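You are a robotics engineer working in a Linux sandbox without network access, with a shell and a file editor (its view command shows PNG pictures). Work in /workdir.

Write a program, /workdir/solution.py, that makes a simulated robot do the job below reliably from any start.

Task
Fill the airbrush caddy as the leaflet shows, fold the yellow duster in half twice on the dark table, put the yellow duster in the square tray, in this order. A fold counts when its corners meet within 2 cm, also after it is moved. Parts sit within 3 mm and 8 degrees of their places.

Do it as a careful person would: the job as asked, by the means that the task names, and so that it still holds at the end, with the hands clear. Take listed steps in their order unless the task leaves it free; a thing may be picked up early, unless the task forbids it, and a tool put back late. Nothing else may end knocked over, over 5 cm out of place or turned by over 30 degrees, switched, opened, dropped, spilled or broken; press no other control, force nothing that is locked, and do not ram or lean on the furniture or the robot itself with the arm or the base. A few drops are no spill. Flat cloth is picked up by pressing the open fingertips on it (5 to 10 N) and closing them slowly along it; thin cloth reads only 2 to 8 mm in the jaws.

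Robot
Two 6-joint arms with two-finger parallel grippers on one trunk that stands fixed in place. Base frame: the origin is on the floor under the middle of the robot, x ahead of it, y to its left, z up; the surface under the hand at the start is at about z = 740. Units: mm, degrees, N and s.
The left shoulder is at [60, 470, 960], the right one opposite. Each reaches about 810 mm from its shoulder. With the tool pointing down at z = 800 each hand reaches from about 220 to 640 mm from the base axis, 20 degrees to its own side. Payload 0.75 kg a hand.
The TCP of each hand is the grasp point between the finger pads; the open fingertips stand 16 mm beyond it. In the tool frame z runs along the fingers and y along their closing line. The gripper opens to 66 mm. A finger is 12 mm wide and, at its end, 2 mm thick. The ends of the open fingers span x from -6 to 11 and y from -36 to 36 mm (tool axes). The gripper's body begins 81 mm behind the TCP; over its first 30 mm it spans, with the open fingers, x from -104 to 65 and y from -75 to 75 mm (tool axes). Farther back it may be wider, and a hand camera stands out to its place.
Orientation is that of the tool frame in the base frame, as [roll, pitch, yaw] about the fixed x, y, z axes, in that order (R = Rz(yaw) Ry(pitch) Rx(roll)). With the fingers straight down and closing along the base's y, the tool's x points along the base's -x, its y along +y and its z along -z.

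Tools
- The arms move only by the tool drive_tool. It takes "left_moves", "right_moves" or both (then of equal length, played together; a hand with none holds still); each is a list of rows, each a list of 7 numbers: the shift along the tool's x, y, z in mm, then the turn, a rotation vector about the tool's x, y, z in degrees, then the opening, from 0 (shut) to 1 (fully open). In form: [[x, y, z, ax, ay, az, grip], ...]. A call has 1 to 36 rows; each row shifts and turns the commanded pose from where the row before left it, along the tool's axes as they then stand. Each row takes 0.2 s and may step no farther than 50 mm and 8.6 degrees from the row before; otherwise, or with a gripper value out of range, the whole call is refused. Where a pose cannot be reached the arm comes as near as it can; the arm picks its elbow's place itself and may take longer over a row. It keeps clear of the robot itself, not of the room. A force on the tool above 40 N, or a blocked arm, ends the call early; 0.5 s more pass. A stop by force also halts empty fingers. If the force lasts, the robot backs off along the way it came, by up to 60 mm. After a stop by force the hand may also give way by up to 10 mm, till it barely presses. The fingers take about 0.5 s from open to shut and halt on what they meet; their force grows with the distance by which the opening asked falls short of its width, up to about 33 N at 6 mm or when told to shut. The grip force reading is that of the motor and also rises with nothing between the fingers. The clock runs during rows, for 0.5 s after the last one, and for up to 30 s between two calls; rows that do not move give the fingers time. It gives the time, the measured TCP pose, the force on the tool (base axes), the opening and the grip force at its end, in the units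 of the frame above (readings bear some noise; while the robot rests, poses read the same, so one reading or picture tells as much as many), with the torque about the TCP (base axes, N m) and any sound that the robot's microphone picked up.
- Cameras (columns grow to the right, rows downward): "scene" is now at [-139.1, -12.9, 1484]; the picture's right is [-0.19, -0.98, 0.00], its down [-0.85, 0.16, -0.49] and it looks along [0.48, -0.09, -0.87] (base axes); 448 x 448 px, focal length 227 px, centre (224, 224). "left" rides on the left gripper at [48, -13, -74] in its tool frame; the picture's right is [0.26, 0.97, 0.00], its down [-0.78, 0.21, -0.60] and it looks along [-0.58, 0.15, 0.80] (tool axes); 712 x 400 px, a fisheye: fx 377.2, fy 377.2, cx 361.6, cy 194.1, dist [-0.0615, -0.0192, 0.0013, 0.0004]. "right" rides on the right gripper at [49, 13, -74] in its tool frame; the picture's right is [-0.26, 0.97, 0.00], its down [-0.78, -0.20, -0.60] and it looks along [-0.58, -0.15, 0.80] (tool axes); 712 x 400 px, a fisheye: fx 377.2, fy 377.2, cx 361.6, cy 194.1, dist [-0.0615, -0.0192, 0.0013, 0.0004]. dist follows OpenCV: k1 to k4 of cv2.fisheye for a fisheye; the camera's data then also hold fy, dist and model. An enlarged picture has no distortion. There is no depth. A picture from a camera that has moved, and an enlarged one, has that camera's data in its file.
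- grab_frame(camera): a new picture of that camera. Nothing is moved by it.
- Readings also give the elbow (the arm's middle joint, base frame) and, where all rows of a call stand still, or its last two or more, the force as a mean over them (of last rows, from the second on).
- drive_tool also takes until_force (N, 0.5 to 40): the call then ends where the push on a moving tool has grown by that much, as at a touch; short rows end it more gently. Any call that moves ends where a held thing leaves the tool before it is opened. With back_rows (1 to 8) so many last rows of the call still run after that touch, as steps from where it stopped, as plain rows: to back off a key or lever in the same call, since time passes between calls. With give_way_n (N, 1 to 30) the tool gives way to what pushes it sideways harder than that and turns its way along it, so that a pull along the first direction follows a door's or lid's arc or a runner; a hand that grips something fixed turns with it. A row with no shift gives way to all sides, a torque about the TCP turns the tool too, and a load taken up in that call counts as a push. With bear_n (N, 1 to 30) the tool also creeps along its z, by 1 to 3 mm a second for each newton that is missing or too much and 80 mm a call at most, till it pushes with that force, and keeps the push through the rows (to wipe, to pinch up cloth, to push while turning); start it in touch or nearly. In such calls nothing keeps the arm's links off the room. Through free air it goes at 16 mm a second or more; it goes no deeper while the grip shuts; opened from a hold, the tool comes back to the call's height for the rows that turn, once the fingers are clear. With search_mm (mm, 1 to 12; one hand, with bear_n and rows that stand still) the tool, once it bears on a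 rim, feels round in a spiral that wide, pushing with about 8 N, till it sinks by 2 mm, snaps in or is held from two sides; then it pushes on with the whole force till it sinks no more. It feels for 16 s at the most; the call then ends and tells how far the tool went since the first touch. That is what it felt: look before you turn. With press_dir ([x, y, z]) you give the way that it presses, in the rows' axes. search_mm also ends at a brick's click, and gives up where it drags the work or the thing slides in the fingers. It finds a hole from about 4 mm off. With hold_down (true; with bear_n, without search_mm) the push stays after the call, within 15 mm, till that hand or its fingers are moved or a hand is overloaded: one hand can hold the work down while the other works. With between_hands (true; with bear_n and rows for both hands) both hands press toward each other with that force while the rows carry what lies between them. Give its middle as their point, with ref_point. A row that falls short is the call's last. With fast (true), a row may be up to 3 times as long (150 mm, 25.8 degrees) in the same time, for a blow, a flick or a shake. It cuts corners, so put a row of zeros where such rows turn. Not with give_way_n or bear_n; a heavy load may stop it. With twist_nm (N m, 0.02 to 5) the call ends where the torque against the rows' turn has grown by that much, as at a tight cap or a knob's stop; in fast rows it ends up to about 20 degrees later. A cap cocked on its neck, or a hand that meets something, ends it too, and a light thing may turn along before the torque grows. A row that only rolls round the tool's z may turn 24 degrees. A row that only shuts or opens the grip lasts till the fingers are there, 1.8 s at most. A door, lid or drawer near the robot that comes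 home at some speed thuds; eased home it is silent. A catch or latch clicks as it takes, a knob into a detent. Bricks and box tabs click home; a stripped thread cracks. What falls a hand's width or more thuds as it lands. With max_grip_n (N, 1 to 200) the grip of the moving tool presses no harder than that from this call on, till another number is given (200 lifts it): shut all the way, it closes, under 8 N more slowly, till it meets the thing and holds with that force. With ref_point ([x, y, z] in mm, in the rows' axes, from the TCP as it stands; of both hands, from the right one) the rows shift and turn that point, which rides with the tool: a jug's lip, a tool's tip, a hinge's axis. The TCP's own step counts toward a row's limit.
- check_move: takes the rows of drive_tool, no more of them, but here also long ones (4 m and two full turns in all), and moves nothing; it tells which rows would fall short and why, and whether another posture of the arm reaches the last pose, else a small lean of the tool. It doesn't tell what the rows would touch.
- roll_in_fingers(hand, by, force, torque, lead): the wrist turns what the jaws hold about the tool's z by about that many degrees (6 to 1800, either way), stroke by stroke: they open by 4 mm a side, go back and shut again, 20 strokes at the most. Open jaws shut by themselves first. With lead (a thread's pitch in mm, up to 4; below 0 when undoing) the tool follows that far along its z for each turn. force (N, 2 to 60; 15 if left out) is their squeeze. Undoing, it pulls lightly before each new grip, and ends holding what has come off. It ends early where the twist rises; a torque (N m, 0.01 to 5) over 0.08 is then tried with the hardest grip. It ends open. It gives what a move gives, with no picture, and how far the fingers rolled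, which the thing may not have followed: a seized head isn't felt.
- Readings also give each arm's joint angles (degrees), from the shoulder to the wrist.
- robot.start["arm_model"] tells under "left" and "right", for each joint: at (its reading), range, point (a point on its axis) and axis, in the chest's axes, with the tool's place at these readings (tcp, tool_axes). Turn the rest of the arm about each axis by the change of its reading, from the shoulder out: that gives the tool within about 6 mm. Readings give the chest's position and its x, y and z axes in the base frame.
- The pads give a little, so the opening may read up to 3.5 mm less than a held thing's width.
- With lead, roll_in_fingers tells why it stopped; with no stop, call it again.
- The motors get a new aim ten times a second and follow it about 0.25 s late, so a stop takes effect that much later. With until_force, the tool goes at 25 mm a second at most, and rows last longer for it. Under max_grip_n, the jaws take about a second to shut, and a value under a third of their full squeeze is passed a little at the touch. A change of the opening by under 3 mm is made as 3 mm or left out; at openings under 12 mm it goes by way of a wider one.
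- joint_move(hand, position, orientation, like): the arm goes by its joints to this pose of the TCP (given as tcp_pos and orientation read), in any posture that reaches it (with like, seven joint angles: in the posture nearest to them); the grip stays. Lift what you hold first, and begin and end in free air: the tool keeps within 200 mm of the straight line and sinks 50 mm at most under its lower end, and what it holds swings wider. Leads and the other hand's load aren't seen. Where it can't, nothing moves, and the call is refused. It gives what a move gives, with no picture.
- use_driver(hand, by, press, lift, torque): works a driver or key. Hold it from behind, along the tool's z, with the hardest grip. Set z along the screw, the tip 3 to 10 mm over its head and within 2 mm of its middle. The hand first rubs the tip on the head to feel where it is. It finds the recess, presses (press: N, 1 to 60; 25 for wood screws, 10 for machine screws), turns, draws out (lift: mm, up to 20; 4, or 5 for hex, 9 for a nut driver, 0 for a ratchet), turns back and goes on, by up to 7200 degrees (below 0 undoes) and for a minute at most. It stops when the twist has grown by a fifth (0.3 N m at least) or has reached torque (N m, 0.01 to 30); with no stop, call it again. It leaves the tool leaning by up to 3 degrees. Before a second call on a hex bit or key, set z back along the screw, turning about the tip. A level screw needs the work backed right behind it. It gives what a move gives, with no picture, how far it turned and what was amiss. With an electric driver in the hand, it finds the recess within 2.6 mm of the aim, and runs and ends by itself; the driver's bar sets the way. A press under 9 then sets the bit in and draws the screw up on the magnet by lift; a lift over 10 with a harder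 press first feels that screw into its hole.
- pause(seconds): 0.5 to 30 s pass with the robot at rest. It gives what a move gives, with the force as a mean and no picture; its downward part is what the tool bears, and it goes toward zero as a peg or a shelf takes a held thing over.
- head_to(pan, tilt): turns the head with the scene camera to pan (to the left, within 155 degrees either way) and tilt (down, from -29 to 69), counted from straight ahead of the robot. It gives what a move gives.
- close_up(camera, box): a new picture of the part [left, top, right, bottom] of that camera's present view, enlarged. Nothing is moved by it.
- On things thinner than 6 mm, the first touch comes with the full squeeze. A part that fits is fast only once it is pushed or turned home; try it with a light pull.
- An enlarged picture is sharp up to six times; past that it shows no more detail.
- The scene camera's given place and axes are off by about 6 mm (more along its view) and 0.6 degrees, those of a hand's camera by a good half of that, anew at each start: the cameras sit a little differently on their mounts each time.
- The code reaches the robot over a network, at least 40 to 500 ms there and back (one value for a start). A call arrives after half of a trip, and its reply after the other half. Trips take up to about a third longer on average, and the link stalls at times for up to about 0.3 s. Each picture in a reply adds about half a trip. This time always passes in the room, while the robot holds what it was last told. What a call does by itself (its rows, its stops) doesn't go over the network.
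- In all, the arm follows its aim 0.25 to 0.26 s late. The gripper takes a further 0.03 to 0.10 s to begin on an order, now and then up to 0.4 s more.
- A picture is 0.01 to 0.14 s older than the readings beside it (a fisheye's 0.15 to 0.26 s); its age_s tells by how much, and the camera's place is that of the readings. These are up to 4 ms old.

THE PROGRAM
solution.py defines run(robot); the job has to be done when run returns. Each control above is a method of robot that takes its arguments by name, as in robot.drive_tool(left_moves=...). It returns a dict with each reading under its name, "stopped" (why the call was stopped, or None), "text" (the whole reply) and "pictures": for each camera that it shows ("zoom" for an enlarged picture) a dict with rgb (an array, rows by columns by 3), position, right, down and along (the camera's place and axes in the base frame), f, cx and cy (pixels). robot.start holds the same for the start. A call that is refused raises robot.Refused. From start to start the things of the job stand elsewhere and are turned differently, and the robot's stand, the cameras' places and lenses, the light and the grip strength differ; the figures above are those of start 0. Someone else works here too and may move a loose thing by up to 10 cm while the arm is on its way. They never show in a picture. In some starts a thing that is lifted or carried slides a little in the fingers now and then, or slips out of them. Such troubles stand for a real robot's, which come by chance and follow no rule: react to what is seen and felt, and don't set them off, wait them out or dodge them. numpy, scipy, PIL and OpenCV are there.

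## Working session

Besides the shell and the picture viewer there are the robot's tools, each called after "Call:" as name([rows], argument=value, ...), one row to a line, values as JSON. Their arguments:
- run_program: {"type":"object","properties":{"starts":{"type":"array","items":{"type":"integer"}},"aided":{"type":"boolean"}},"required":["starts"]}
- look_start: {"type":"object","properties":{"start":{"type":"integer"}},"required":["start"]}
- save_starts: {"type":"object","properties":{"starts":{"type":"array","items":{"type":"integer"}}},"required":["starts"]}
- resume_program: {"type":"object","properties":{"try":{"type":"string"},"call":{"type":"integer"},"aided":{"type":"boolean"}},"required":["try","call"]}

Start 0 reads:
time_s: 0.0
left_tcp_pos: [341.4, 91.2, 1025.1]
left_orientation: [178.9, -0.8, 179.8]
left_wrist_force: [0.2, -0.2, -0.3]
left_wrist_torque: [-0.01, -0.02, -0.01]
left_opening: 65.9
left_grasp_force: 0.1
left_joint angles: [53.4, 24.1, 0.0, 62.9, 0.1, 94.3, 53.1]
left_elbow: [166.2, 328.0, 1208.9]
right_tcp_pos: [358.4, -214.4, 991.0]
right_orientation: [-179.2, -0.9, -179.8]
right_wrist_force: [0.2, -0.1, 0.3]
right_wrist_torque: [-0.01, 0.02, -0.03]
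right_opening: 65.9
right_grasp_force: 0.1
right_joint angles: [40.6, 8.4, 0.0, 92.6, 0.0, 80.2, 40.4]
right_elbow: [138.0, -403.0, 1248.1]
chest position: [0.1, 0.1, 960.0]
chest axes: [[1.0, 0.0, 0.0], [0.0, 1.0, 0.0], [0.0, 0.0, 1.0]]
head pan, tilt: [-10.7, 60.4]
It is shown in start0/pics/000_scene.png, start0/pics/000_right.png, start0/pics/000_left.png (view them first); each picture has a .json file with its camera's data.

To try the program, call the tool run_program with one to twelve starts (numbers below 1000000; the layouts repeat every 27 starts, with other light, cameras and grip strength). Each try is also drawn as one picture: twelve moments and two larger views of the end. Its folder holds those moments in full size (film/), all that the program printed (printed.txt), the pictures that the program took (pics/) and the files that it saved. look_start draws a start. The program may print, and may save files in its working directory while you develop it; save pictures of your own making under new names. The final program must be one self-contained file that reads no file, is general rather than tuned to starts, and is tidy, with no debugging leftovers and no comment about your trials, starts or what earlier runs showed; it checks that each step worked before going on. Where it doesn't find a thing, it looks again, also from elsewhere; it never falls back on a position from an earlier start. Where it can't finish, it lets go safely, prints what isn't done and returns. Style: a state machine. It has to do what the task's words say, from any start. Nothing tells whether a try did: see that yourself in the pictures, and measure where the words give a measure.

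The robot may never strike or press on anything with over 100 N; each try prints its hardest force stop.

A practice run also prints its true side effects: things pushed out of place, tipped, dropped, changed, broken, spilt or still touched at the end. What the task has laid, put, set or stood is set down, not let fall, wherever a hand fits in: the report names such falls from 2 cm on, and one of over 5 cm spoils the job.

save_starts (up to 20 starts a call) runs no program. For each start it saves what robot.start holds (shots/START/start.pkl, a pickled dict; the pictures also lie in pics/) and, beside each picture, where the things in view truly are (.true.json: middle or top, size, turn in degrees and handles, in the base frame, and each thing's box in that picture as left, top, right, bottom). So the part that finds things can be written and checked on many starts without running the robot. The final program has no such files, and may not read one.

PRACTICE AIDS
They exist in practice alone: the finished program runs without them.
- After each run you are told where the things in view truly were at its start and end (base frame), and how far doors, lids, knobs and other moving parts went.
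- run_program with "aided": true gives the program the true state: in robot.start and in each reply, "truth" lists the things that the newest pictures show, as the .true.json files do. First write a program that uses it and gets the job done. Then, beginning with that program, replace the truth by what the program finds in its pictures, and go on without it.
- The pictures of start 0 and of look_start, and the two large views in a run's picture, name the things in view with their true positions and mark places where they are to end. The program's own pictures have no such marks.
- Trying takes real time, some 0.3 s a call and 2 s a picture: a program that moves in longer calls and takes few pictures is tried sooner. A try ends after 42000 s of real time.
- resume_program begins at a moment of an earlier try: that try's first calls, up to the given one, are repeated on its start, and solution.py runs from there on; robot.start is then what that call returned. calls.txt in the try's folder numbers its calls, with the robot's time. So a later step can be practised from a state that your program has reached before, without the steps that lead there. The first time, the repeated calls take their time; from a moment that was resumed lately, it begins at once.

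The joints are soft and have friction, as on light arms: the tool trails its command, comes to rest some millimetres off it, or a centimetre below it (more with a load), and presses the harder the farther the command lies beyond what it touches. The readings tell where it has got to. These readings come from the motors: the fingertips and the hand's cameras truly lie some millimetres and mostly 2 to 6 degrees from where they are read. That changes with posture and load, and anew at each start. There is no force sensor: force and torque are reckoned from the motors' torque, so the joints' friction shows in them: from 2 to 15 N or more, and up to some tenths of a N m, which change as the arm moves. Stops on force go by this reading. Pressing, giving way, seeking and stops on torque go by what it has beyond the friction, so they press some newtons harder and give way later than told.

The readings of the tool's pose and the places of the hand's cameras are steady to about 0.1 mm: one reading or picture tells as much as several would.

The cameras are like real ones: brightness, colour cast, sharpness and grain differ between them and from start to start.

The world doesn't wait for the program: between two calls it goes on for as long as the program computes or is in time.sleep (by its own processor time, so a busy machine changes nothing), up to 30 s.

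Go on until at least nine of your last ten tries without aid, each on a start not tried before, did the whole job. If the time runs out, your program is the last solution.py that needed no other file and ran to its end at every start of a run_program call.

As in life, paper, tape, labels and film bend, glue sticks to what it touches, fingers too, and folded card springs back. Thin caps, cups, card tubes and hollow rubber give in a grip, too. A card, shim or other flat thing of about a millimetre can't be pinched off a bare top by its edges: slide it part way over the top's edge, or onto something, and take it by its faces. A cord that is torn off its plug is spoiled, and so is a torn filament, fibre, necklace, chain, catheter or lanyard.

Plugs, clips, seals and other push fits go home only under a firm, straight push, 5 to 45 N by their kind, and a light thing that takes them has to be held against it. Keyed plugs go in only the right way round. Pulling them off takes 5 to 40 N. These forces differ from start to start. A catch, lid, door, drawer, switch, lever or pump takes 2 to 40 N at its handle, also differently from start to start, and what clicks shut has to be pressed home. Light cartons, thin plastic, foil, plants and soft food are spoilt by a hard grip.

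```bash
cd /workdir; ls -laR . | head -50; cat start0/pics/*.json; nproc; free -g; python3 -c "import cv2, scipy, numpy; print(cv2.__version__, scipy.__version__, numpy.__version__)"; pip list 2>/dev/null
```

```text
.:
total 16
drwxr-xr-x  4 agent agent 4096 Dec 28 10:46 .
drwxr-xr-x 22 root  root  4096 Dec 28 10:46 ..
drwxr-xr-x  2 agent agent 4096 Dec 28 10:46 pics
drwxr-xr-x  3 agent agent 4096 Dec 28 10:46 start0

./pics:
total 8
drwxr-xr-x 2 agent agent 4096 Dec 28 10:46 .
drwxr-xr-x 4 agent agent 4096 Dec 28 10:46 ..

./start0:
total 12
drwxr-xr-x 3 agent agent 4096 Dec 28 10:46 .
drwxr-xr-x 4 agent agent 4096 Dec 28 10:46 ..
drwxr-xr-x 2 agent agent 4096 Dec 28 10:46 pics

./start0/pics:
total 1108
drwxr-xr-x 2 agent agent   4096 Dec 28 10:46 .
drwxr-xr-x 3 agent agent   4096 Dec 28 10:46 ..
-rw-r--r-- 1 agent agent    269 Jan  1  1970 000_left.json
-rw-r--r-- 1 agent agent 445719 Jan  1  1970 000_left.png
-rw-r--r-- 1 agent agent    276 Jan  1  1970 000_right.json
-rw-r--r-- 1 agent agent 397482 Jan  1  1970 000_right.png
-rw-r--r-- 1 agent agent    197 Jan  1  1970 000_scene.json
-rw-r--r-- 1 agent agent 263470 Jan  1  1970 000_scene.png
{"position": [293.1, 76.9, 1099.7], "right": [-0.2517, 0.9675, 0.0221], "down": [0.7854, 0.1909, 0.5888], "along": [0.5655, 0.1656, -0.808], "f": 377.2, "cx": 361.6, "cy": 194.1, "fy": 377.2, "dist": [-0.0615, -0.0192, 0.0013, 0.0004], "model": "fisheye", "age_s": 0.2}{"position": [310.5, -200.6, 1064.8], "right": [0.2528, 0.9674, -0.0182], "down": [0.7857, -0.1943, 0.5874], "along": [0.5647, -0.1627, -0.8091], "f": 377.2, "cx": 361.6, "cy": 194.1, "fy": 377.2, "dist": [-0.0615, -0.0192, 0.0013, 0.0004], "model": "fisheye", "age_s": 0.223}{"position": [-139.1, -12.9, 1484.0], "right": [-0.1865, -0.9825, 0.0], "down": [-0.8545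, 0.1622, -0.4936], "along": [0.4849, -0.092, -0.8697], "f": 226.9, "cx": 224.0, "cy": 224.0, "age_s": 0.047}2
               total        used        free      shared  buff/cache   available
Mem:               3           0           3           0           0           3
Swap:              0           0           0
4.12.0 1.16.1 2.3.5
```

View /workdir/start0/pics/000_scene.png

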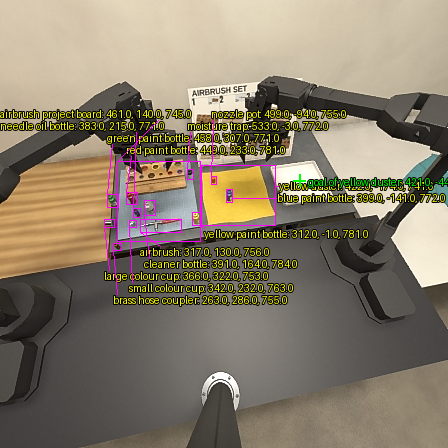

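View /workdir/start0/pics/000_right.png

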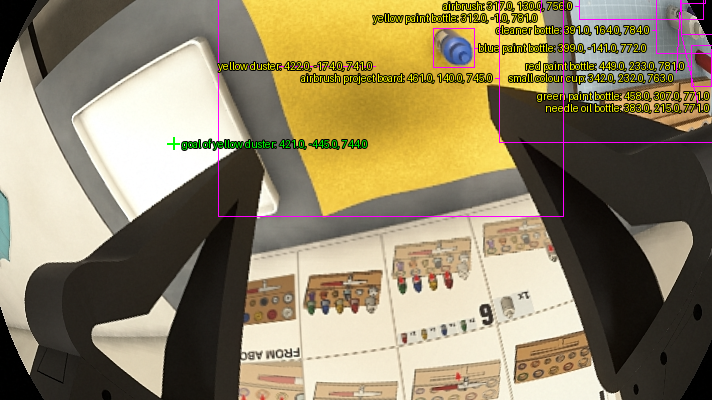

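View /workdir/start0/pics/000_left.png

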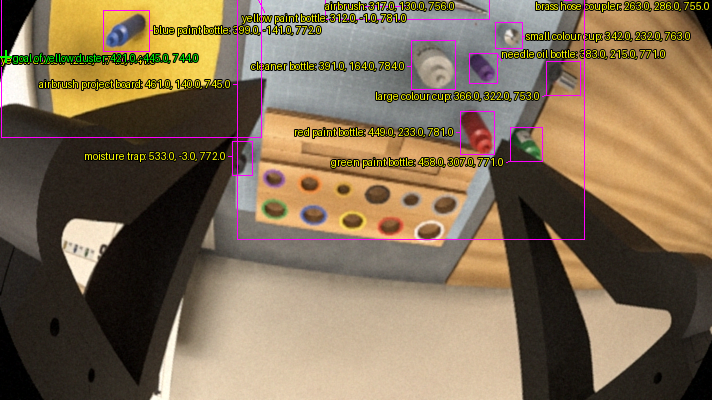

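Call:
save_starts(starts=[0,1,2,3,4,5,6,7,8,9,10,11,12,13,14,15,16,17,18,19])

```text
shots/0: start.pkl, pics/000_scene.true.json, pics/000_right.true.json, pics/000_left.true.json
shots/1: start.pkl, pics/000_scene.true.json, pics/000_right.true.json, pics/000_left.true.json
shots/2: start.pkl, pics/000_scene.true.json, pics/000_right.true.json, pics/000_left.true.json
shots/3: start.pkl, pics/000_scene.true.json, pics/000_right.true.json, pics/000_left.true.json
shots/4: start.pkl, pics/000_scene.true.json, pics/000_right.true.json, pics/000_left.true.json
shots/5: start.pkl, pics/000_scene.true.json, pics/000_right.true.json, pics/000_left.true.json
shots/6: start.pkl, pics/000_scene.true.json, pics/000_right.true.json, pics/000_left.true.json
shots/7: start.pkl, pics/000_scene.true.json, pics/000_right.true.json, pics/000_left.true.json
shots/8: start.pkl, pics/000_scene.true.json, pics/000_right.true.json, pics/000_left.true.json
shots/9: start.pkl, pics/000_scene.true.json, pics/000_right.true.json, pics/000_left.true.json
shots/10: start.pkl, pics/000_scene.true.json, pics/000_right.true.json, pics/000_left.true.json
shots/11: start.pkl, pics/000_scene.true.json, pics/000_right.true.json, pics/000_left.true.json
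shots/12: start.pkl, pics/000_scene.true.json, pics/000_right.true.json, pics/000_left.true.json
shots/13: start.pkl, pics/000_scene.true.json, pics/000_right.true.json, pics/000_left.true.json
shots/14: start.pkl, pics/000_scene.true.json, pics/000_right.true.json, pics/000_left.true.json
shots/15: start.pkl, pics/000_scene.true.json, pics/000_right.true.json, pics/000_left.true.json
shots/16: start.pkl, pics/000_scene.true.json, pics/000_right.true.json, pics/000_left.true.json
shots/17: start.pkl, pics/000_scene.true.json, pics/000_right.true.json, pics/000_left.true.json
shots/18: start.pkl, pics/000_scene.true.json, pics/000_right.true.json, pics/000_left.true.json
shots/19: start.pkl, pics/000_scene.true.json, pics/000_right.true.json, pics/000_left.true.json
```

Call:
save_starts(starts=[20,21,22,23,24,25,26])

```text
shots/20: start.pkl, pics/000_scene.true.json, pics/000_right.true.json, pics/000_left.true.json
shots/21: start.pkl, pics/000_scene.true.json, pics/000_right.true.json, pics/000_left.true.json
shots/22: start.pkl, pics/000_scene.true.json, pics/000_right.true.json, pics/000_left.true.json
shots/23: start.pkl, pics/000_scene.true.json, pics/000_right.true.json, pics/000_left.true.json
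shots/24: start.pkl, pics/000_scene.true.json, pics/000_right.true.json, pics/000_left.true.json
shots/25: start.pkl, pics/000_scene.true.json, pics/000_right.true.json, pics/000_left.true.json
shots/26: start.pkl, pics/000_scene.true.json, pics/000_right.true.json, pics/000_left.true.json
```

```bash
cd /workdir; ls shots/0 shots/0/pics; cat shots/0/pics/000_scene.true.json; echo; python3 -c "
import pickle
d=pickle.load(open('shots/0/start.pkl','rb'))
for k,v in d.items():
    if k=='pictures':
        for c,p in v.items(): print(c,{a:(b if a!='rgb' else b.shape) for a,b in p.items()})
    else: print(k,':',v)
"
```

```text
shots/0:
pics
start.pkl

shots/0/pics:
000_left.json
000_left.png
000_left.true.json
000_right.json
000_right.png
000_right.true.json
000_scene.json
000_scene.png
000_scene.true.json
{"time_s": 0.0, "things": [{"name": "airbrush", "centre": [317.0, 130.0, 756.0], "size": [150.0, 38.0, 13.0], "yaw": -90.0, "tilt": 0, "foot_top_z": [750.0, 763.0], "box": [140, 219, 181, 232]}, {"name": "red paint bottle", "centre": [449.0, 233.0, 781.0], "size": [24.0, 24.0, 62.0], "yaw": 158.0, "tilt": 0, "foot_top_z": [750.0, 812.0], "box": [126, 192, 137, 204]}, {"name": "yellow paint bottle", "centre": [312.0, -1.0, 781.0], "size": [24.0, 24.0, 62.0], "yaw": 14.0, "tilt": 0, "foot_top_z": [750.0, 812.0], "box": [192, 212, 200, 225]}, {"name": "blue paint bottle", "centre": [399.0, -141.0, 772.0], "size": [24.0, 24.0, 62.0], "yaw": 3.0, "tilt": 0, "foot_top_z": [741.0, 803.0], "box": [226, 189, 232, 202]}, {"name": "green paint bottle", "centre": [458.0, 307.0, 771.0], "size": [24.0, 24.0, 62.0], "yaw": -106.0, "tilt": 0, "foot_top_z": [740.0, 802.0], "box": [107, 194, 118, 207]}, {"name": "cleaner bottle", "centre": [391.0, 164.0, 784.0], "size": [30.0, 30.0, 68.0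], "yaw": -75.0, "tilt": 0, "foot_top_z": [750.0, 818.0], "box": [144, 200, 155, 215]}, {"name": "large colour cup", "centre": [366.0, 322.0, 753.0], "size": [26.0, 26.0, 30.0], "yaw": -6.0, "tilt": 90, "foot_top_z": [735.0, 771.0], "box": [104, 219, 114, 227]}, {"name": "small colour cup", "centre": [342.0, 232.0, 763.0], "size": [17.0, 17.0, 27.0], "yaw": 159.0, "tilt": 0, "foot_top_z": [750.0, 777.0], "box": [129, 220, 136, 227]}, {"name": "moisture trap", "centre": [533.0, -3.0, 772.0], "size": [21.0, 21.0, 45.0], "yaw": -95.0, "tilt": 0, "foot_top_z": [750.0, 795.0], "box": [187, 169, 193, 179]}, {"name": "brass hose coupler", "centre": [263.0, 286.0, 755.0], "size": [14.0, 14.0, 30.0], "yaw": -59.0, "tilt": 0, "foot_top_z": [740.0, 770.0], "box": [113, 243, 121, 250]}, {"name": "nozzle pot", "centre": [499.0, -94.0, 755.0], "size": [19.0, 19.0, 28.0], "yaw": 35.0, "tilt": 0, "foot_top_z": [741.0, 769.0], "box": [211, 176, 216, 184]}, {"name": "needle oil bottle", "centre": [383.0, 215.0, 771.0], "size": [17.0, 17.0, 42.0], "yaw": 180.0, "tilt": 0, "foot_top_z": [750.0, 792.0], "box": [133, 208, 140, 217]}, {"name": "yellow duster", "centre": [422.0, -174.0, 741.0], "corners": [[296.0, -43.0, 741.0], [292.0, -303.0, 741.0], [555.0, -310.0, 741.0], [559.0, -50.0, 741.0]], "top_z": 742.0, "own_corners": [[555.0, -310.0, 741.0], [559.0, -50.0, 741.0], [296.0, -43.0, 741.0], [292.0, -303.0, 741.0]], "lies_open": 1.0, "box": [201, 165, 275, 225]}, {"name": "dark table", "top": [500.0, -150.0, 740.0], "size": [928.0, 488.0], "yaw": -90.0}, {"name": "square tray", "top": [421.0, -445.0, 744.0], "size": [194.0, 194.0], "yaw": 90.0}, {"name": "airbrush project board", "centre": [461.0, 140.0, 745.0], "size": [300.0, 340.0, 10.0], "yaw": -90.0, "tilt": 0, "foot_top_z": [740.0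, 750.0], "box": [117, 161, 200, 241]}]}
stopped : None
text : time_s: 0.0
left_tcp_pos: [341.4, 91.2, 1025.1]
left_orientation: [178.9, -0.8, 179.8]
left_wrist_force: [0.2, -0.2, -0.3]
left_wrist_torque: [-0.01, -0.02, -0.01]
left_opening: 65.9
left_grasp_force: 0.1
left_joint angles: [53.4, 24.1, 0.0, 62.9, 0.1, 94.3, 53.1]
left_elbow: [166.2, 328.0, 1208.9]
right_tcp_pos: [358.4, -214.4, 991.0]
right_orientation: [-179.2, -0.9, -179.8]
right_wrist_force: [0.2, -0.1, 0.3]
right_wrist_torque: [-0.01, 0.02, -0.03]
right_opening: 65.9
right_grasp_force: 0.1
right_joint angles: [40.6, 8.4, 0.0, 92.6, 0.0, 80.2, 40.4]
right_elbow: [138.0, -403.0, 1248.1]
chest position: [0.1, 0.1, 960.0]
chest axes: [[1.0, 0.0, 0.0], [0.0, 1.0, 0.0], [0.0, 0.0, 1.0]]
head pan, tilt: [-10.7, 60.4]
time_s : 0.0
left_tcp_pos : [341.4, 91.2, 1025.1]
left_orientation : [178.9, -0.8, 179.8]
left_wrist_force : [0.2, -0.2, -0.3]
left_wrist_torque : [-0.01, -0.02, -0.01]
left_opening : 65.9
left_grasp_force : 0.1
left_joint angles : [53.4, 24.1, 0.0, 62.9, 0.1, 94.3, 53.1]
left_elbow : [166.2, 328.0, 1208.9]
right_tcp_pos : [358.4, -214.4, 991.0]
right_orientation : [-179.2, -0.9, -179.8]
right_wrist_force : [0.2, -0.1, 0.3]
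right_wrist_torque : [-0.01, 0.02, -0.03]
right_opening : 65.9
right_grasp_force : 0.1
right_joint angles : [40.6, 8.4, 0.0, 92.6, 0.0, 80.2, 40.4]
right_elbow : [138.0, -403.0, 1248.1]
chest position : [0.1, 0.1, 960.0]
chest axes : [[1.0, 0.0, 0.0], [0.0, 1.0, 0.0], [0.0, 0.0, 1.0]]
head pan, tilt : [-10.7, 60.4]
scene {'position': array([-139.1,  -12.9, 1484. ]), 'right': array([-0.1865, -0.9825,  0.    ]), 'down': array([-0.8545,  0.1622, -0.4936]), 'along': array([ 0.4849, -0.092 , -0.8697]), 'f': 226.9, 'cx': 224.0, 'cy': 224.0, 'age_s': 0.047, 'rgb': (448, 448, 3)}
right {'position': array([ 310.5, -200.6, 1064.8]), 'right': array([ 0.2528,  0.9674, -0.0182]), 'down': array([ 0.7857, -0.1943,  0.5874]), 'along': array([ 0.5647, -0.1627, -0.8091]), 'f': 377.2, 'cx': 361.6, 'cy': 194.1, 'fy': 377.2, 'dist': array([-0.0615, -0.0192,  0.0013,  0.0004]), 'model': 'fisheye', 'age_s': 0.223, 'rgb': (400, 712, 3)}
left {'position': array([ 293.1,   76.9, 1099.7]), 'right': array([-0.2517,  0.9675,  0.0221]), 'down': array([0.7854, 0.1909, 0.5888]), 'along': array([ 0.5655,  0.1656, -0.808 ]), 'f': 377.2, 'cx': 361.6, 'cy': 194.1, 'fy': 377.2, 'dist': array([-0.0615, -0.0192,  0.0013,  0.0004]), 'model': 'fisheye', 'age_s': 0.2, 'rgb': (400, 712, 3)}
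arm_model : {'left': {'at': [53.36, 24.13, 0.01, 62.92, 0.06, 94.35, 53.11], 'range': [[-175.0, 175.0], [-104.0, 70.0], [0.0, 0.0], [2.0, 178.0], [-175.0, 175.0], [-105.0, 126.0], [-175.0, 175.0]], 'point': [[60.0, 470.0, -48.1], [60.0, 470.0, 0.0], [60.0, 470.0, 0.0], [165.6, 328.0, 249.5], [284.8, 167.7, 259.7], [344.4, 87.6, 264.9], [342.8, 89.6, 160.2]], 'axis': [[0.0, 0.0, -1.0], [0.8024, 0.5968, 0.0], [0.0, 0.0, 0.0], [0.8024, 0.5968, 0.0], [-0.596, 0.8013, -0.0515], [0.8024, 0.5968, -0.001], [0.0153, -0.019, 0.9997]], 'slides': [False, False, False, False, False, False, False], 'tcp': [341.4, 91.4, 65.2], 'tool_axes': [[-0.9999, 0.0035, 0.0146], [0.0038, 0.9998, 0.0189], [-0.0145, 0.019, -0.9997]]}, 'right': {'at': [40.62, 8.4, 0.0, 92.62, -0.05, 80.22, 40.37], 'range': [[-175.0, 175.0], [-104.0, 70.0], [0.0, 0.0], [2.0, 178.0], [-175.0, 175.0], [-105.0, 126.0], [-175.0, 175.0]], 'point': [[60.0, -470.0, -48.0], [60.0, -470.0, 0.0], [60.0, -470.0, 0.0], [138.0, -403.1, 288.1], [287.0, -275.3, 249.8], [361.5, -211.4, 230.7], [359.9, -213.0, 126.0]], 'axis': [[0.0, 0.0, 1.0], [-0.651, 0.7591, 0.0], [0.0, 0.0, 0.0], [-0.651, 0.7591, 0.0], [0.7451, 0.639, -0.1912], [-0.6511, 0.759, -0.0008], [-0.016, -0.0147, -0.9998]], 'slides': [False, False, False, False, False, False, False], 'tcp': [358.4, -214.4, 31.0], 'tool_axes': [[-0.9999, -0.0035, 0.0152], [-0.0037, 0.9999, -0.0147], [-0.0152, -0.0147, -0.9998]]}}
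```

```bash
cd /workdir; mkdir -p dev; cat > dev/sum.py <<'E'
import json,pickle
for s in range(27):
    d=pickle.load(open(f'shots/{s}/start.pkl','rb'))
    th={}
    for c in ['scene','left','right']:
        for t in json.load(open(f'shots/{s}/pics/000_{c}.true.json'))['things']: th[t['name']]=t
    print('==',s,d['left_tcp_pos'],d['right_tcp_pos'],d['head pan, tilt'],d['chest position'], d['pictures']['scene']['position'],d['pictures']['scene']['f'])
    for n,t in th.items():
        print('   ',n,t.get('centre',t.get('top')),t.get('size'),t.get('yaw'),t.get('tilt'),t.get('foot_top_z'),t.get('corners',''))
E
python3 dev/sum.py | head -200
```

```text
== 0 [341.4, 91.2, 1025.1] [358.4, -214.4, 991.0] [-10.7, 60.4] [0.1, 0.1, 960.0] [-139.1  -12.9 1484. ] 226.9
    airbrush [317.0, 130.0, 756.0] [150.0, 38.0, 13.0] -90.0 0 [750.0, 763.0] 
    red paint bottle [449.0, 233.0, 781.0] [24.0, 24.0, 62.0] 158.0 0 [750.0, 812.0] 
    yellow paint bottle [312.0, -1.0, 781.0] [24.0, 24.0, 62.0] 14.0 0 [750.0, 812.0] 
    blue paint bottle [399.0, -141.0, 772.0] [24.0, 24.0, 62.0] 3.0 0 [741.0, 803.0] 
    green paint bottle [458.0, 307.0, 771.0] [24.0, 24.0, 62.0] -106.0 0 [740.0, 802.0] 
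    cleaner bottle [391.0, 164.0, 784.0] [30.0, 30.0, 68.0] -75.0 0 [750.0, 818.0] 
    large colour cup [366.0, 322.0, 753.0] [26.0, 26.0, 30.0] -6.0 90 [735.0, 771.0] 
    small colour cup [342.0, 232.0, 763.0] [17.0, 17.0, 27.0] 159.0 0 [750.0, 777.0] 
    moisture trap [533.0, -3.0, 772.0] [21.0, 21.0, 45.0] -95.0 0 [750.0, 795.0] 
    brass hose coupler [263.0, 286.0, 755.0] [14.0, 14.0, 30.0] -59.0 0 [740.0, 770.0] 
    nozzle pot [499.0, -94.0, 755.0] [19.0, 19.0, 28.0] 35.0 0 [741.0, 769.0] 
    needle oil bottle [383.0, 215.0, 771.0] [17.0, 17.0, 42.0] 180.0 0 [750.0, 792.0] 
    yellow duster [422.0, -174.0, 741.0] None None None None [[296.0, -43.0, 741.0], [292.0, -303.0, 741.0], [555.0, -310.0, 741.0], [559.0, -50.0, 741.0]]
    dark table [500.0, -150.0, 740.0] [928.0, 488.0] -90.0 None None 
    square tray [421.0, -445.0, 744.0] [194.0, 194.0] 90.0 None None 
    airbrush project board [461.0, 140.0, 745.0] [300.0, 340.0, 10.0] -90.0 0 [740.0, 750.0] 
== 1 [344.2, 76.8, 988.8] [360.9, -210.3, 1035.9] [-7.5, 44.6] [-0.2, -0.2, 960.2] [-121.9  -11.2 1505.6] 174.8
    airbrush [367.0, 180.0, 756.0] [150.0, 38.0, 13.0] -90.0 0 [750.0, 763.0] 
    red paint bottle [316.0, 195.0, 771.0] [24.0, 24.0, 62.0] 13.0 0 [740.0, 802.0] 
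    yellow paint bottle [316.0, 246.0, 771.0] [24.0, 24.0, 62.0] 88.0 0 [740.0, 802.0] 
    blue paint bottle [476.0, -34.0, 772.0] [24.0, 24.0, 62.0] 122.0 0 [741.0, 803.0] 
    green paint bottle [444.0, 105.0, 781.0] [24.0, 24.0, 62.0] -148.0 0 [750.0, 812.0] 
    cleaner bottle [377.0, 46.0, 784.0] [30.0, 30.0, 68.0] 100.0 0 [750.0, 818.0] 
    large colour cup [419.0, -16.0, 756.0] [26.0, 26.0, 30.0] -78.0 2 [741.0, 772.0] 
    small colour cup [384.0, 356.0, 753.0] [17.0, 17.0, 27.0] -165.0 0 [740.0, 767.0] 
    moisture trap [456.0, 150.0, 772.0] [21.0, 21.0, 45.0] -75.0 0 [750.0, 795.0] 
    brass hose coupler [429.0, 13.0, 748.0] [14.0, 14.0, 30.0] -12.0 87 [737.0, 759.0] 
    nozzle pot [570.0, 43.0, 764.0] [19.0, 19.0, 28.0] -48.0 0 [750.0, 778.0] 
    needle oil bottle [451.0, 352.0, 761.0] [17.0, 17.0, 42.0] -93.0 0 [740.0, 782.0] 
    yellow duster [472.0, -124.0, 741.0] None None None None [[346.0, 7.0, 741.0], [342.0, -253.0, 741.0], [605.0, -260.0, 741.0], [609.0, 0.0, 741.0]]
    dark table [550.0, -100.0, 740.0] [928.0, 488.0] -90.0 None None 
    square tray [471.0, -395.0, 744.0] [194.0, 194.0] 90.0 None None 
    airbrush project board [511.0, 190.0, 745.0] [300.0, 340.0, 10.0] -90.0 0 [740.0, 750.0] 
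== 2 [330.8, 125.5, 1028.7] [332.2, -119.4, 998.1] [-1.6, 50.7] [-0.1, 0.1, 960.0] [-127.    -2.3 1496.7] 222.3
    airbrush [367.0, 230.0, 756.0] [150.0, 38.0, 13.0] -90.0 0 [750.0, 763.0] 
    red paint bottle [319.0, 181.0, 771.0] [24.0, 24.0, 62.0] 84.0 0 [740.0, 802.0] 
    yellow paint bottle [432.0, 212.0, 781.0] [24.0, 24.0, 62.0] 35.0 0 [750.0, 812.0] 
    blue paint bottle [471.0, 9.0, 772.0] [24.0, 24.0, 62.0] -12.0 0 [741.0, 803.0] 
    green paint bottle [334.0, 402.0, 771.0] [24.0, 24.0, 62.0] -67.0 0 [740.0, 802.0] 
    cleaner bottle [559.0, 452.0, 755.0] [30.0, 30.0, 68.0] 0.0 90 [737.0, 772.0] 
    large colour cup [427.0, -1.0, 756.0] [26.0, 26.0, 30.0] 179.0 0 [741.0, 771.0] 
    small colour cup [387.0, 380.0, 763.0] [17.0, 17.0, 27.0] -174.0 0 [750.0, 777.0] 
    moisture trap [491.0, 156.0, 772.0] [21.0, 21.0, 45.0] 22.0 0 [750.0, 795.0] 
    brass hose coupler [478.0, 200.0, 765.0] [14.0, 14.0, 30.0] 162.0 0 [750.0, 780.0] 
    nozzle pot [383.0, 59.0, 750.0] [19.0, 19.0, 28.0] -178.0 85 [736.0, 765.0] 
    needle oil bottle [319.0, 356.0, 761.0] [17.0, 17.0, 42.0] 18.0 0 [740.0, 782.0] 
    yellow duster [472.0, -74.0, 741.0] None None None None [[346.0, 57.0, 741.0], [342.0, -203.0, 741.0], [605.0, -210.0, 741.0], [609.0, 50.0, 741.0]]
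    dark table [550.0, -50.0, 740.0] [928.0, 488.0] -90.0 None None 
    square tray [471.0, -345.0, 744.0] [194.0, 194.0] 90.0 None None 
    airbrush project board [511.0, 240.0, 745.0] [300.0, 340.0, 10.0] -90.0 0 [740.0, 750.0] 
== 3 [322.2, 147.0, 997.4] [388.9, -150.4, 965.5] [-14.4, 48.1] [0.0, 0.1, 960.1] [-126.9  -20.6 1500.4] 187.3
    airbrush [342.0, 180.0, 756.0] [150.0, 38.0, 13.0] -97.0 0 [750.0, 763.0] 
    red paint bottle [504.0, -107.0, 772.0] [24.0, 24.0, 62.0] 118.0 0 [741.0, 803.0] 
    yellow paint bottle [496.0, 88.0, 781.0] [24.0, 24.0, 62.0] 78.0 0 [750.0, 812.0] 
    blue paint bottle [468.0, 14.0, 781.0] [24.0, 24.0, 62.0] -123.0 0 [750.0, 812.0] 
    green paint bottle [348.0, 11.0, 781.0] [24.0, 24.0, 62.0] -152.0 0 [750.0, 812.0] 
    cleaner bottle [342.0, -49.0, 775.0] [30.0, 30.0, 68.0] -89.0 5 [740.0, 810.0] 
    large colour cup [475.0, 307.0, 758.0] [26.0, 26.0, 30.0] -17.0 23 [738.0, 779.0] 
    small colour cup [407.0, 123.0, 763.0] [17.0, 17.0, 27.0] -8.0 0 [750.0, 777.0] 
    moisture trap [488.0, 134.0, 772.0] [21.0, 21.0, 45.0] -47.0 0 [750.0, 795.0] 
    brass hose coupler [425.0, 196.0, 765.0] [14.0, 14.0, 30.0] 23.0 0 [750.0, 780.0] 
    nozzle pot [444.0, -72.0, 755.0] [19.0, 19.0, 28.0] -129.0 1 [741.0, 769.0] 
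    needle oil bottle [318.0, 76.0, 761.0] [17.0, 17.0, 42.0] 23.0 0 [740.0, 782.0] 
    yellow duster [472.0, -173.0, 741.0] None None None None [[346.0, -42.0, 741.0], [342.0, -303.0, 741.0], [605.0, -310.0, 741.0], [609.0, -49.0, 741.0]]
    dark table [550.0, -150.0, 740.0] [928.0, 488.0] -90.0 None None 
    square tray [471.0, -445.0, 744.0] [194.0, 194.0] 90.0 None None 
    airbrush project board [511.0, 140.0, 745.0] [300.0, 340.0, 10.0] -90.0 0 [740.0, 750.0] 
== 4 [326.1, 138.0, 1049.5] [340.5, -91.5, 1037.0] [-5.9, 58.4] [0.0, 0.2, 960.0] [-135.9   -7.4 1486.5] 183.2
    airbrush [317.0, 230.0, 756.0] [150.0, 38.0, 13.0] -90.0 0 [750.0, 763.0] 
    red paint bottle [498.0, 13.0, 772.0] [24.0, 24.0, 62.0] -20.0 0 [741.0, 803.0] 
    yellow paint bottle [405.0, 8.0, 772.0] [24.0, 24.0, 62.0] 119.0 0 [741.0, 803.0] 
    blue paint bottle [423.0, 69.0, 772.0] [24.0, 24.0, 62.0] 170.0 5 [740.0, 804.0] 
    green paint bottle [265.0, 248.0, 771.0] [24.0, 24.0, 62.0] -6.0 0 [740.0, 802.0] 
    cleaner bottle [322.0, 115.0, 784.0] [30.0, 30.0, 68.0] 62.0 0 [750.0, 818.0] 
    large colour cup [412.0, 200.0, 765.0] [26.0, 26.0, 30.0] 35.0 0 [750.0, 780.0] 
    small colour cup [266.0, 77.0, 753.0] [17.0, 17.0, 27.0] 106.0 0 [740.0, 767.0] 
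    moisture trap [327.0, 406.0, 762.0] [21.0, 21.0, 45.0] -132.0 0 [740.0, 785.0] 
    brass hose coupler [356.0, 4.0, 756.0] [14.0, 14.0, 30.0] 89.0 0 [741.0, 771.0] 
    nozzle pot [404.0, 150.0, 764.0] [19.0, 19.0, 28.0] -168.0 0 [750.0, 778.0] 
    needle oil bottle [458.0, 404.0, 761.0] [17.0, 17.0, 42.0] -77.0 0 [740.0, 782.0] 
    yellow duster [422.0, -74.0, 741.0] None None None None [[296.0, 57.0, 741.0], [292.0, -203.0, 741.0], [555.0, -210.0, 741.0], [559.0, 50.0, 741.0]]
    dark table [500.0, -50.0, 740.0] [928.0, 488.0] -90.0 None None 
    square tray [421.0, -345.0, 744.0] [194.0, 194.0] 90.0 None None 
    airbrush project board [461.0, 240.0, 745.0] [300.0, 340.0, 10.0] -90.0 0 [740.0, 750.0] 
== 5 [407.8, 266.9, 1019.3] [282.1, -58.0, 1021.9] [-1.0, 50.3] [-0.2, 0.0, 959.8] [-1.2660e+02 -1.4000e+00  1.4972e+03] 228.1
    airbrush [417.0, 280.0, 756.0] [150.0, 38.0, 13.0] -90.0 0 [750.0, 763.0] 
    red paint bottle [481.0, 232.0, 781.0] [24.0, 24.0, 62.0] -90.0 0 [750.0, 812.0] 
    yellow paint bottle [514.0, 471.0, 752.0] [24.0, 24.0, 62.0] 0.0 90 [735.0, 768.0] 
    blue paint bottle [514.0, 158.0, 781.0] [24.0, 24.0, 62.0] -157.0 0 [750.0, 812.0] 
    green paint bottle [533.0, 372.0, 781.0] [24.0, 24.0, 62.0] -19.0 0 [750.0, 812.0] 
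    cleaner bottle [528.0, 244.0, 784.0] [30.0, 30.0, 68.0] -23.0 0 [750.0, 818.0] 
    large colour cup [417.0, 156.0, 765.0] [26.0, 26.0, 30.0] 58.0 0 [750.0, 780.0] 
    small colour cup [508.0, 62.0, 754.0] [17.0, 17.0, 27.0] 93.0 0 [741.0, 768.0] 
    moisture trap [519.0, -6.0, 763.0] [21.0, 21.0, 45.0] -55.0 0 [741.0, 786.0] 
    brass hose coupler [418.0, 435.0, 765.0] [14.0, 14.0, 30.0] 90.0 0 [750.0, 780.0] 
    nozzle pot [366.0, 432.0, 754.0] [19.0, 19.0, 28.0] 104.0 0 [740.0, 768.0] 
    needle oil bottle [354.0, 298.0, 761.0] [17.0, 17.0, 42.0] 44.0 0 [740.0, 782.0] 
    yellow duster [522.0, -24.0, 741.0] None None None None [[396.0, 107.0, 741.0], [392.0, -153.0, 741.0], [655.0, -160.0, 741.0], [659.0, 100.0, 741.0]]
    dark table [600.0, 0.0, 740.0] [928.0, 488.0] -90.0 None None 
    square tray [521.0, -295.0, 744.0] [194.0, 194.0] 90.0 None None 
    airbrush project board [561.0, 290.0, 745.0] [300.0, 340.0, 10.0] -90.0 0 [740.0, 750.0] 
== 6 [451.0, 392.9, 1002.9] [344.4, -72.1, 994.6] [2.8, 52.6] [-0.0, 0.1, 960.0] [-129.     3.7 1494.1] 176.2
    airbrush [293.0, 366.0, 761.0] [150.0, 38.0, 13.0] 73.0 37 [734.0, 788.0] 
    red paint bottle [468.0, 473.0, 752.0] [24.0, 24.0, 62.0] -178.0 90 [738.0, 766.0] 
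    yellow paint bottle [521.0, 456.0, 771.0] [24.0, 24.0, 62.0] 176.0 0 [740.0, 802.0] 
    blue paint bottle [302.0, 251.0, 781.0] [24.0, 24.0, 62.0] -114.0 0 [750.0, 812.0] 
    green paint bottle [545.0, 77.0, 773.0] [24.0, 24.0, 62.0] 147.0 0 [741.0, 804.0] 
    cleaner bottle [433.0, 314.0, 784.0] [30.0, 30.0, 68.0] -84.0 0 [750.0, 818.0] 
    large colour cup [316.0, 142.0, 765.0] [26.0, 26.0, 30.0] 34.0 0 [750.0, 780.0] 
    small colour cup [380.0, 417.0, 763.0] [17.0, 17.0, 27.0] 47.0 0 [750.0, 777.0] 
    moisture trap [420.0, 482.0, 750.0] [21.0, 21.0, 45.0] -2.0 90 [738.0, 763.0] 
    brass hose coupler [350.0, 211.0, 765.0] [14.0, 14.0, 30.0] -103.0 0 [750.0, 780.0] 
    nozzle pot [394.0, 57.0, 755.0] [19.0, 19.0, 28.0] -60.0 0 [741.0, 769.0] 
    needle oil bottle [421.0, -42.0, 762.0] [17.0, 17.0, 42.0] 143.0 0 [741.0, 783.0] 
    yellow duster [422.0, -23.0, 741.0] None None None None [[296.0, 108.0, 741.0], [292.0, -153.0, 741.0], [555.0, -160.0, 741.0], [559.0, 101.0, 741.0]]
    dark table [499.0, 0.0, 740.0] [928.0, 488.0] -90.0 None None 
    square tray [421.0, -295.0, 744.0] [194.0, 194.0] 90.0 None None 
    airbrush project board [461.0, 290.0, 745.0] [300.0, 340.0, 10.0] -90.0 0 [740.0, 750.0] 
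== 7 [322.5, 144.7, 1006.7] [336.8, -105.7, 1026.6] [-1.7, 43.8] [-0.0, -0.0, 960.0] [-120.5   -2.6 1506.8] 173.0
    airbrush [387.0, 36.0, 748.0] [150.0, 38.0, 13.0] -140.0 0 [741.0, 754.0] 
    red paint bottle [313.0, 197.0, 771.0] [24.0, 24.0, 62.0] -145.0 0 [740.0, 802.0] 
    yellow paint bottle [427.0, 422.0, 752.0] [24.0, 24.0, 62.0] -171.0 90 [735.0, 768.0] 
    blue paint bottle [465.0, 172.0, 781.0] [24.0, 24.0, 62.0] 89.0 0 [750.0, 812.0] 
    green paint bottle [376.0, 189.0, 781.0] [24.0, 24.0, 62.0] 54.0 0 [750.0, 812.0] 
    cleaner bottle [352.0, 329.0, 784.0] [30.0, 30.0, 68.0] 166.0 0 [750.0, 818.0] 
    large colour cup [585.0, -46.0, 757.0] [26.0, 26.0, 30.0] -105.0 1 [741.0, 772.0] 
    small colour cup [474.0, 211.0, 763.0] [17.0, 17.0, 27.0] 28.0 0 [750.0, 777.0] 
    moisture trap [413.0, 262.0, 772.0] [21.0, 21.0, 45.0] 71.0 0 [750.0, 795.0] 
    brass hose coupler [308.0, 360.0, 755.0] [14.0, 14.0, 30.0] 180.0 0 [740.0, 770.0] 
    nozzle pot [418.0, 209.0, 764.0] [19.0, 19.0, 28.0] 82.0 0 [750.0, 778.0] 
    needle oil bottle [528.0, 414.0, 749.0] [17.0, 17.0, 42.0] -11.0 90 [737.0, 760.0] 
    yellow duster [472.0, -73.0, 741.0] None None None None [[346.0, 58.0, 741.0], [342.0, -203.0, 741.0], [605.0, -210.0, 741.0], [609.0, 51.0, 741.0]]
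    dark table [550.0, -50.0, 740.0] [928.0, 488.0] -90.0 None None 
    square tray [471.0, -345.0, 744.0] [194.0, 194.0] 90.0 None None 
    airbrush project board [511.0, 240.0, 745.0] [300.0, 340.0, 10.0] -90.0 0 [740.0, 750.0] 
== 8 [334.0, 357.6, 1091.3] [287.1, -12.7, 1045.9] [1.6, 45.9] [0.0, 0.2, 960.1] [-122.3    2.4 1503.6] 182.2
    airbrush [375.0, 286.0, 749.0] [150.0, 38.0, 13.0] -106.0 25 [724.0, 775.0] 
    red paint bottle [473.0, 459.0, 781.0] [24.0, 24.0, 62.0] 117.0 0 [750.0, 812.0] 
    yellow paint bottle [490.0, 392.0, 781.0] [24.0, 24.0, 62.0] 104.0 0 [750.0, 812.0] 
    blue paint bottle [367.0, 432.0, 771.0] [24.0, 24.0, 62.0] -125.0 0 [740.0, 802.0] 
    green paint bottle [496.0, 218.0, 781.0] [24.0, 24.0, 62.0] 61.0 0 [750.0, 812.0] 
    cleaner bottle [451.0, 127.0, 775.0] [30.0, 30.0, 68.0] -111.0 1 [741.0, 809.0] 
    large colour cup [609.0, 507.0, 759.0] [26.0, 26.0, 30.0] 78.0 25 [738.0, 780.0] 
    small colour cup [548.0, 417.0, 763.0] [17.0, 17.0, 27.0] -55.0 0 [750.0, 777.0] 
    moisture trap [571.0, 115.0, 763.0] [21.0, 21.0, 45.0] 170.0 0 [741.0, 786.0] 
    brass hose coupler [413.0, 400.0, 765.0] [14.0, 14.0, 30.0] 34.0 0 [750.0, 780.0] 
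    needle oil bottle [395.0, 485.0, 771.0] [17.0, 17.0, 42.0] -95.0 0 [750.0, 792.0] 
    yellow duster [522.0, 26.0, 741.0] None None None None [[396.0, 157.0, 741.0], [392.0, -103.0, 741.0], [655.0, -110.0, 741.0], [659.0, 150.0, 741.0]]
    dark table [600.0, 50.0, 740.0] [928.0, 488.0] -90.0 None None 
    square tray [521.0, -245.0, 751.0] [200.0, 200.0, 22.0] -90.0 0 [740.0, 762.0] 
    airbrush project board [561.0, 340.0, 745.0] [300.0, 340.0, 10.0] -90.0 0 [740.0, 750.0] 
== 9 [350.9, 226.9, 986.5] [276.4, -80.9, 961.1] [0.4, 47.2] [0.1, -0.1, 960.1] [-1.2350e+02  5.0000e-01  1.5017e+03] 215.0
    airbrush [367.0, 280.0, 756.0] [150.0, 38.0, 13.0] -90.0 0 [750.0, 763.0] 
    red paint bottle [457.0, 21.0, 772.0] [24.0, 24.0, 62.0] -84.0 0 [741.0, 803.0] 
    yellow paint bottle [348.0, 454.0, 771.0] [24.0, 24.0, 62.0] 22.0 0 [740.0, 802.0] 
    blue paint bottle [578.0, 48.0, 772.0] [24.0, 24.0, 62.0] 101.0 2 [741.0, 804.0] 
    green paint bottle [343.0, 403.0, 781.0] [24.0, 24.0, 62.0] -169.0 0 [750.0, 812.0] 
    cleaner bottle [441.0, 305.0, 784.0] [30.0, 30.0, 68.0] 92.0 0 [750.0, 818.0] 
    large colour cup [458.0, 417.0, 765.0] [26.0, 26.0, 30.0] -55.0 0 [750.0, 780.0] 
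    small colour cup [389.0, 63.0, 754.0] [17.0, 17.0, 27.0] -71.0 0 [741.0, 768.0] 
    moisture trap [430.0, 216.0, 772.0] [21.0, 21.0, 45.0] 159.0 0 [750.0, 795.0] 
    nozzle pot [439.0, 364.0, 764.0] [19.0, 19.0, 28.0] -116.0 0 [750.0, 778.0] 
    yellow duster [472.0, -23.0, 741.0] None None None None [[346.0, 108.0, 741.0], [342.0, -153.0, 741.0], [605.0, -160.0, 741.0], [609.0, 101.0, 741.0]]
    dark table [549.0, 0.0, 740.0] [928.0, 488.0] -90.0 None None 
    square tray [471.0, -295.0, 751.0] [200.0, 200.0, 22.0] -90.0 0 [740.0, 762.0] 
    airbrush project board [511.0, 290.0, 745.0] [300.0, 340.0, 10.0] -90.0 0 [740.0, 750.0] 
    airbrush caddy [602.0, 290.0, 760.0] [240.0, 146.0, 21.0] -90.0 0 [750.0, 771.0] 
== 10 [334.9, 113.1, 1037.1] [361.4, -208.8, 1053.6] [-7.9, 54.8] [-0.1, -0.2, 959.9] [-132.1  -10.4 1491.1] 225.6
    airbrush [382.0, 193.0, 756.0] [150.0, 38.0, 13.0] -118.0 0 [750.0, 763.0] 
    red paint bottle [507.0, 251.0, 781.0] [24.0, 24.0, 62.0] 44.0 0 [750.0, 812.0] 
    yellow paint bottle [602.0, 337.0, 781.0] [24.0, 24.0, 62.0] -176.0 0 [750.0, 812.0] 
    blue paint bottle [496.0, 127.0, 781.0] [24.0, 24.0, 62.0] 51.0 0 [750.0, 812.0] 
    green paint bottle [395.0, 87.0, 781.0] [24.0, 24.0, 62.0] 95.0 0 [750.0, 812.0] 
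    cleaner bottle [460.0, 47.0, 784.0] [30.0, 30.0, 68.0] 172.0 0 [750.0, 818.0] 
    large colour cup [542.0, 115.0, 765.0] [26.0, 26.0, 30.0] -14.0 0 [750.0, 780.0] 
    small colour cup [454.0, -10.0, 755.0] [17.0, 17.0, 27.0] -6.0 2 [741.0, 769.0] 
    moisture trap [529.0, 201.0, 772.0] [21.0, 21.0, 45.0] 10.0 0 [750.0, 795.0] 
    brass hose coupler [488.0, -34.0, 756.0] [14.0, 14.0, 30.0] 163.0 1 [741.0, 771.0] 
    nozzle pot [610.0, 24.0, 754.0] [19.0, 19.0, 28.0] -1.0 0 [740.0, 768.0] 
    needle oil bottle [410.0, 329.0, 771.0] [17.0, 17.0, 42.0] 127.0 0 [750.0, 792.0] 
    yellow duster [522.0, -124.0, 741.0] None None None None [[396.0, 7.0, 741.0], [392.0, -253.0, 741.0], [655.0, -260.0, 741.0], [659.0, 0.0, 741.0]]
    dark table [600.0, -100.0, 740.0] [928.0, 488.0] -90.0 None None 
    square tray [521.0, -395.0, 744.0] [194.0, 194.0] 90.0 None None 
    airbrush project board [561.0, 190.0, 745.0] [300.0, 340.0, 10.0] -90.0 0 [740.0, 750.0] 
== 11 [310.0, 171.7, 1055.6] [326.2, -134.6, 1033.5] [-1.6, 57.2] [0.2, -0.0, 960.1] [-134.    -2.2 1488. ] 214.9
    airbrush [417.0, 280.0, 756.0] [150.0, 38.0, 13.0] -90.0 0 [750.0, 763.0] 
    red paint bottle [481.0, 341.0, 781.0] [24.0, 24.0, 62.0] -172.0 0 [750.0, 812.0] 
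    yellow paint bottle [540.0, 427.0, 781.0] [24.0, 24.0, 62.0] -89.0 0 [750.0, 812.0] 
    blue paint bottle [514.0, 163.0, 781.0] [24.0, 24.0, 62.0] -106.0 0 [750.0, 812.0] 
    green paint bottle [473.0, 277.0, 781.0] [24.0, 24.0, 62.0] 43.0 0 [750.0, 812.0] 
    cleaner bottle [402.0, 422.0, 784.0] [30.0, 30.0, 68.0] -4.0 0 [750.0, 818.0] 
    large colour cup [415.0, 141.0, 765.0] [26.0, 26.0, 30.0] 93.0 0 [750.0, 780.0] 
    small colour cup [359.0, 381.0, 748.0] [17.0, 17.0, 27.0] -90.0 90 [738.0, 758.0] 
    moisture trap [545.0, 377.0, 772.0] [21.0, 21.0, 45.0] 58.0 0 [750.0, 795.0] 
    nozzle pot [364.0, 314.0, 754.0] [19.0, 19.0, 28.0] 160.0 0 [740.0, 768.0] 
    needle oil bottle [553.0, 79.0, 762.0] [17.0, 17.0, 42.0] -44.0 2 [741.0, 784.0] 
    yellow duster [522.0, -23.0, 741.0] None None None None [[396.0, 108.0, 741.0], [392.0, -153.0, 741.0], [655.0, -160.0, 741.0], [659.0, 101.0, 741.0]]
    dark table [599.0, 0.0, 740.0] [928.0, 488.0] -90.0 None None 
    square tray [521.0, -295.0, 751.0] [200.0, 200.0, 22.0] -90.0 0 [740.0, 762.0] Traceback (most recent call last):
  File "/workdir/dev/sum.py", line 9, in <module>
    print('   ',n,t.get('centre',t.get('top')),t.get('size'),t.get('yaw'),t.get('tilt'),t.get('foot_top_z'),t.get('corners',''))
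    ~~~~~^^^^^^^^^^^^^^^^^^^^^^^^^^^^^^^^^^^^^^^^^^^^^^^^^^^^^^^^^^^^^^^^^^^^^^^^^^^^^^^^^^^^^^^^^^^^^^^^^^^^^^^^^^^^^^^^^^^^^^^
BrokenPipeError: [Errno 32] Broken pipe
```

```bash
cd /workdir; cat > dev/mont.py <<'E'
import cv2,numpy as np
for k in range(3):
    rows=[]
    for r in range(3):
        rows.append(np.hstack([cv2.resize(cv2.imread(f'shots/{k*9+r*3+c}/pics/000_scene.png')[60:320,40:400],None,fx=1.8,fy=1.8,interpolation=cv2.INTER_CUBIC) for c in range(3)]))
    cv2.imwrite(f'dev/m{k}.png',np.vstack(rows))
E
python3 dev/mont.py
```

```text
(no output)
```

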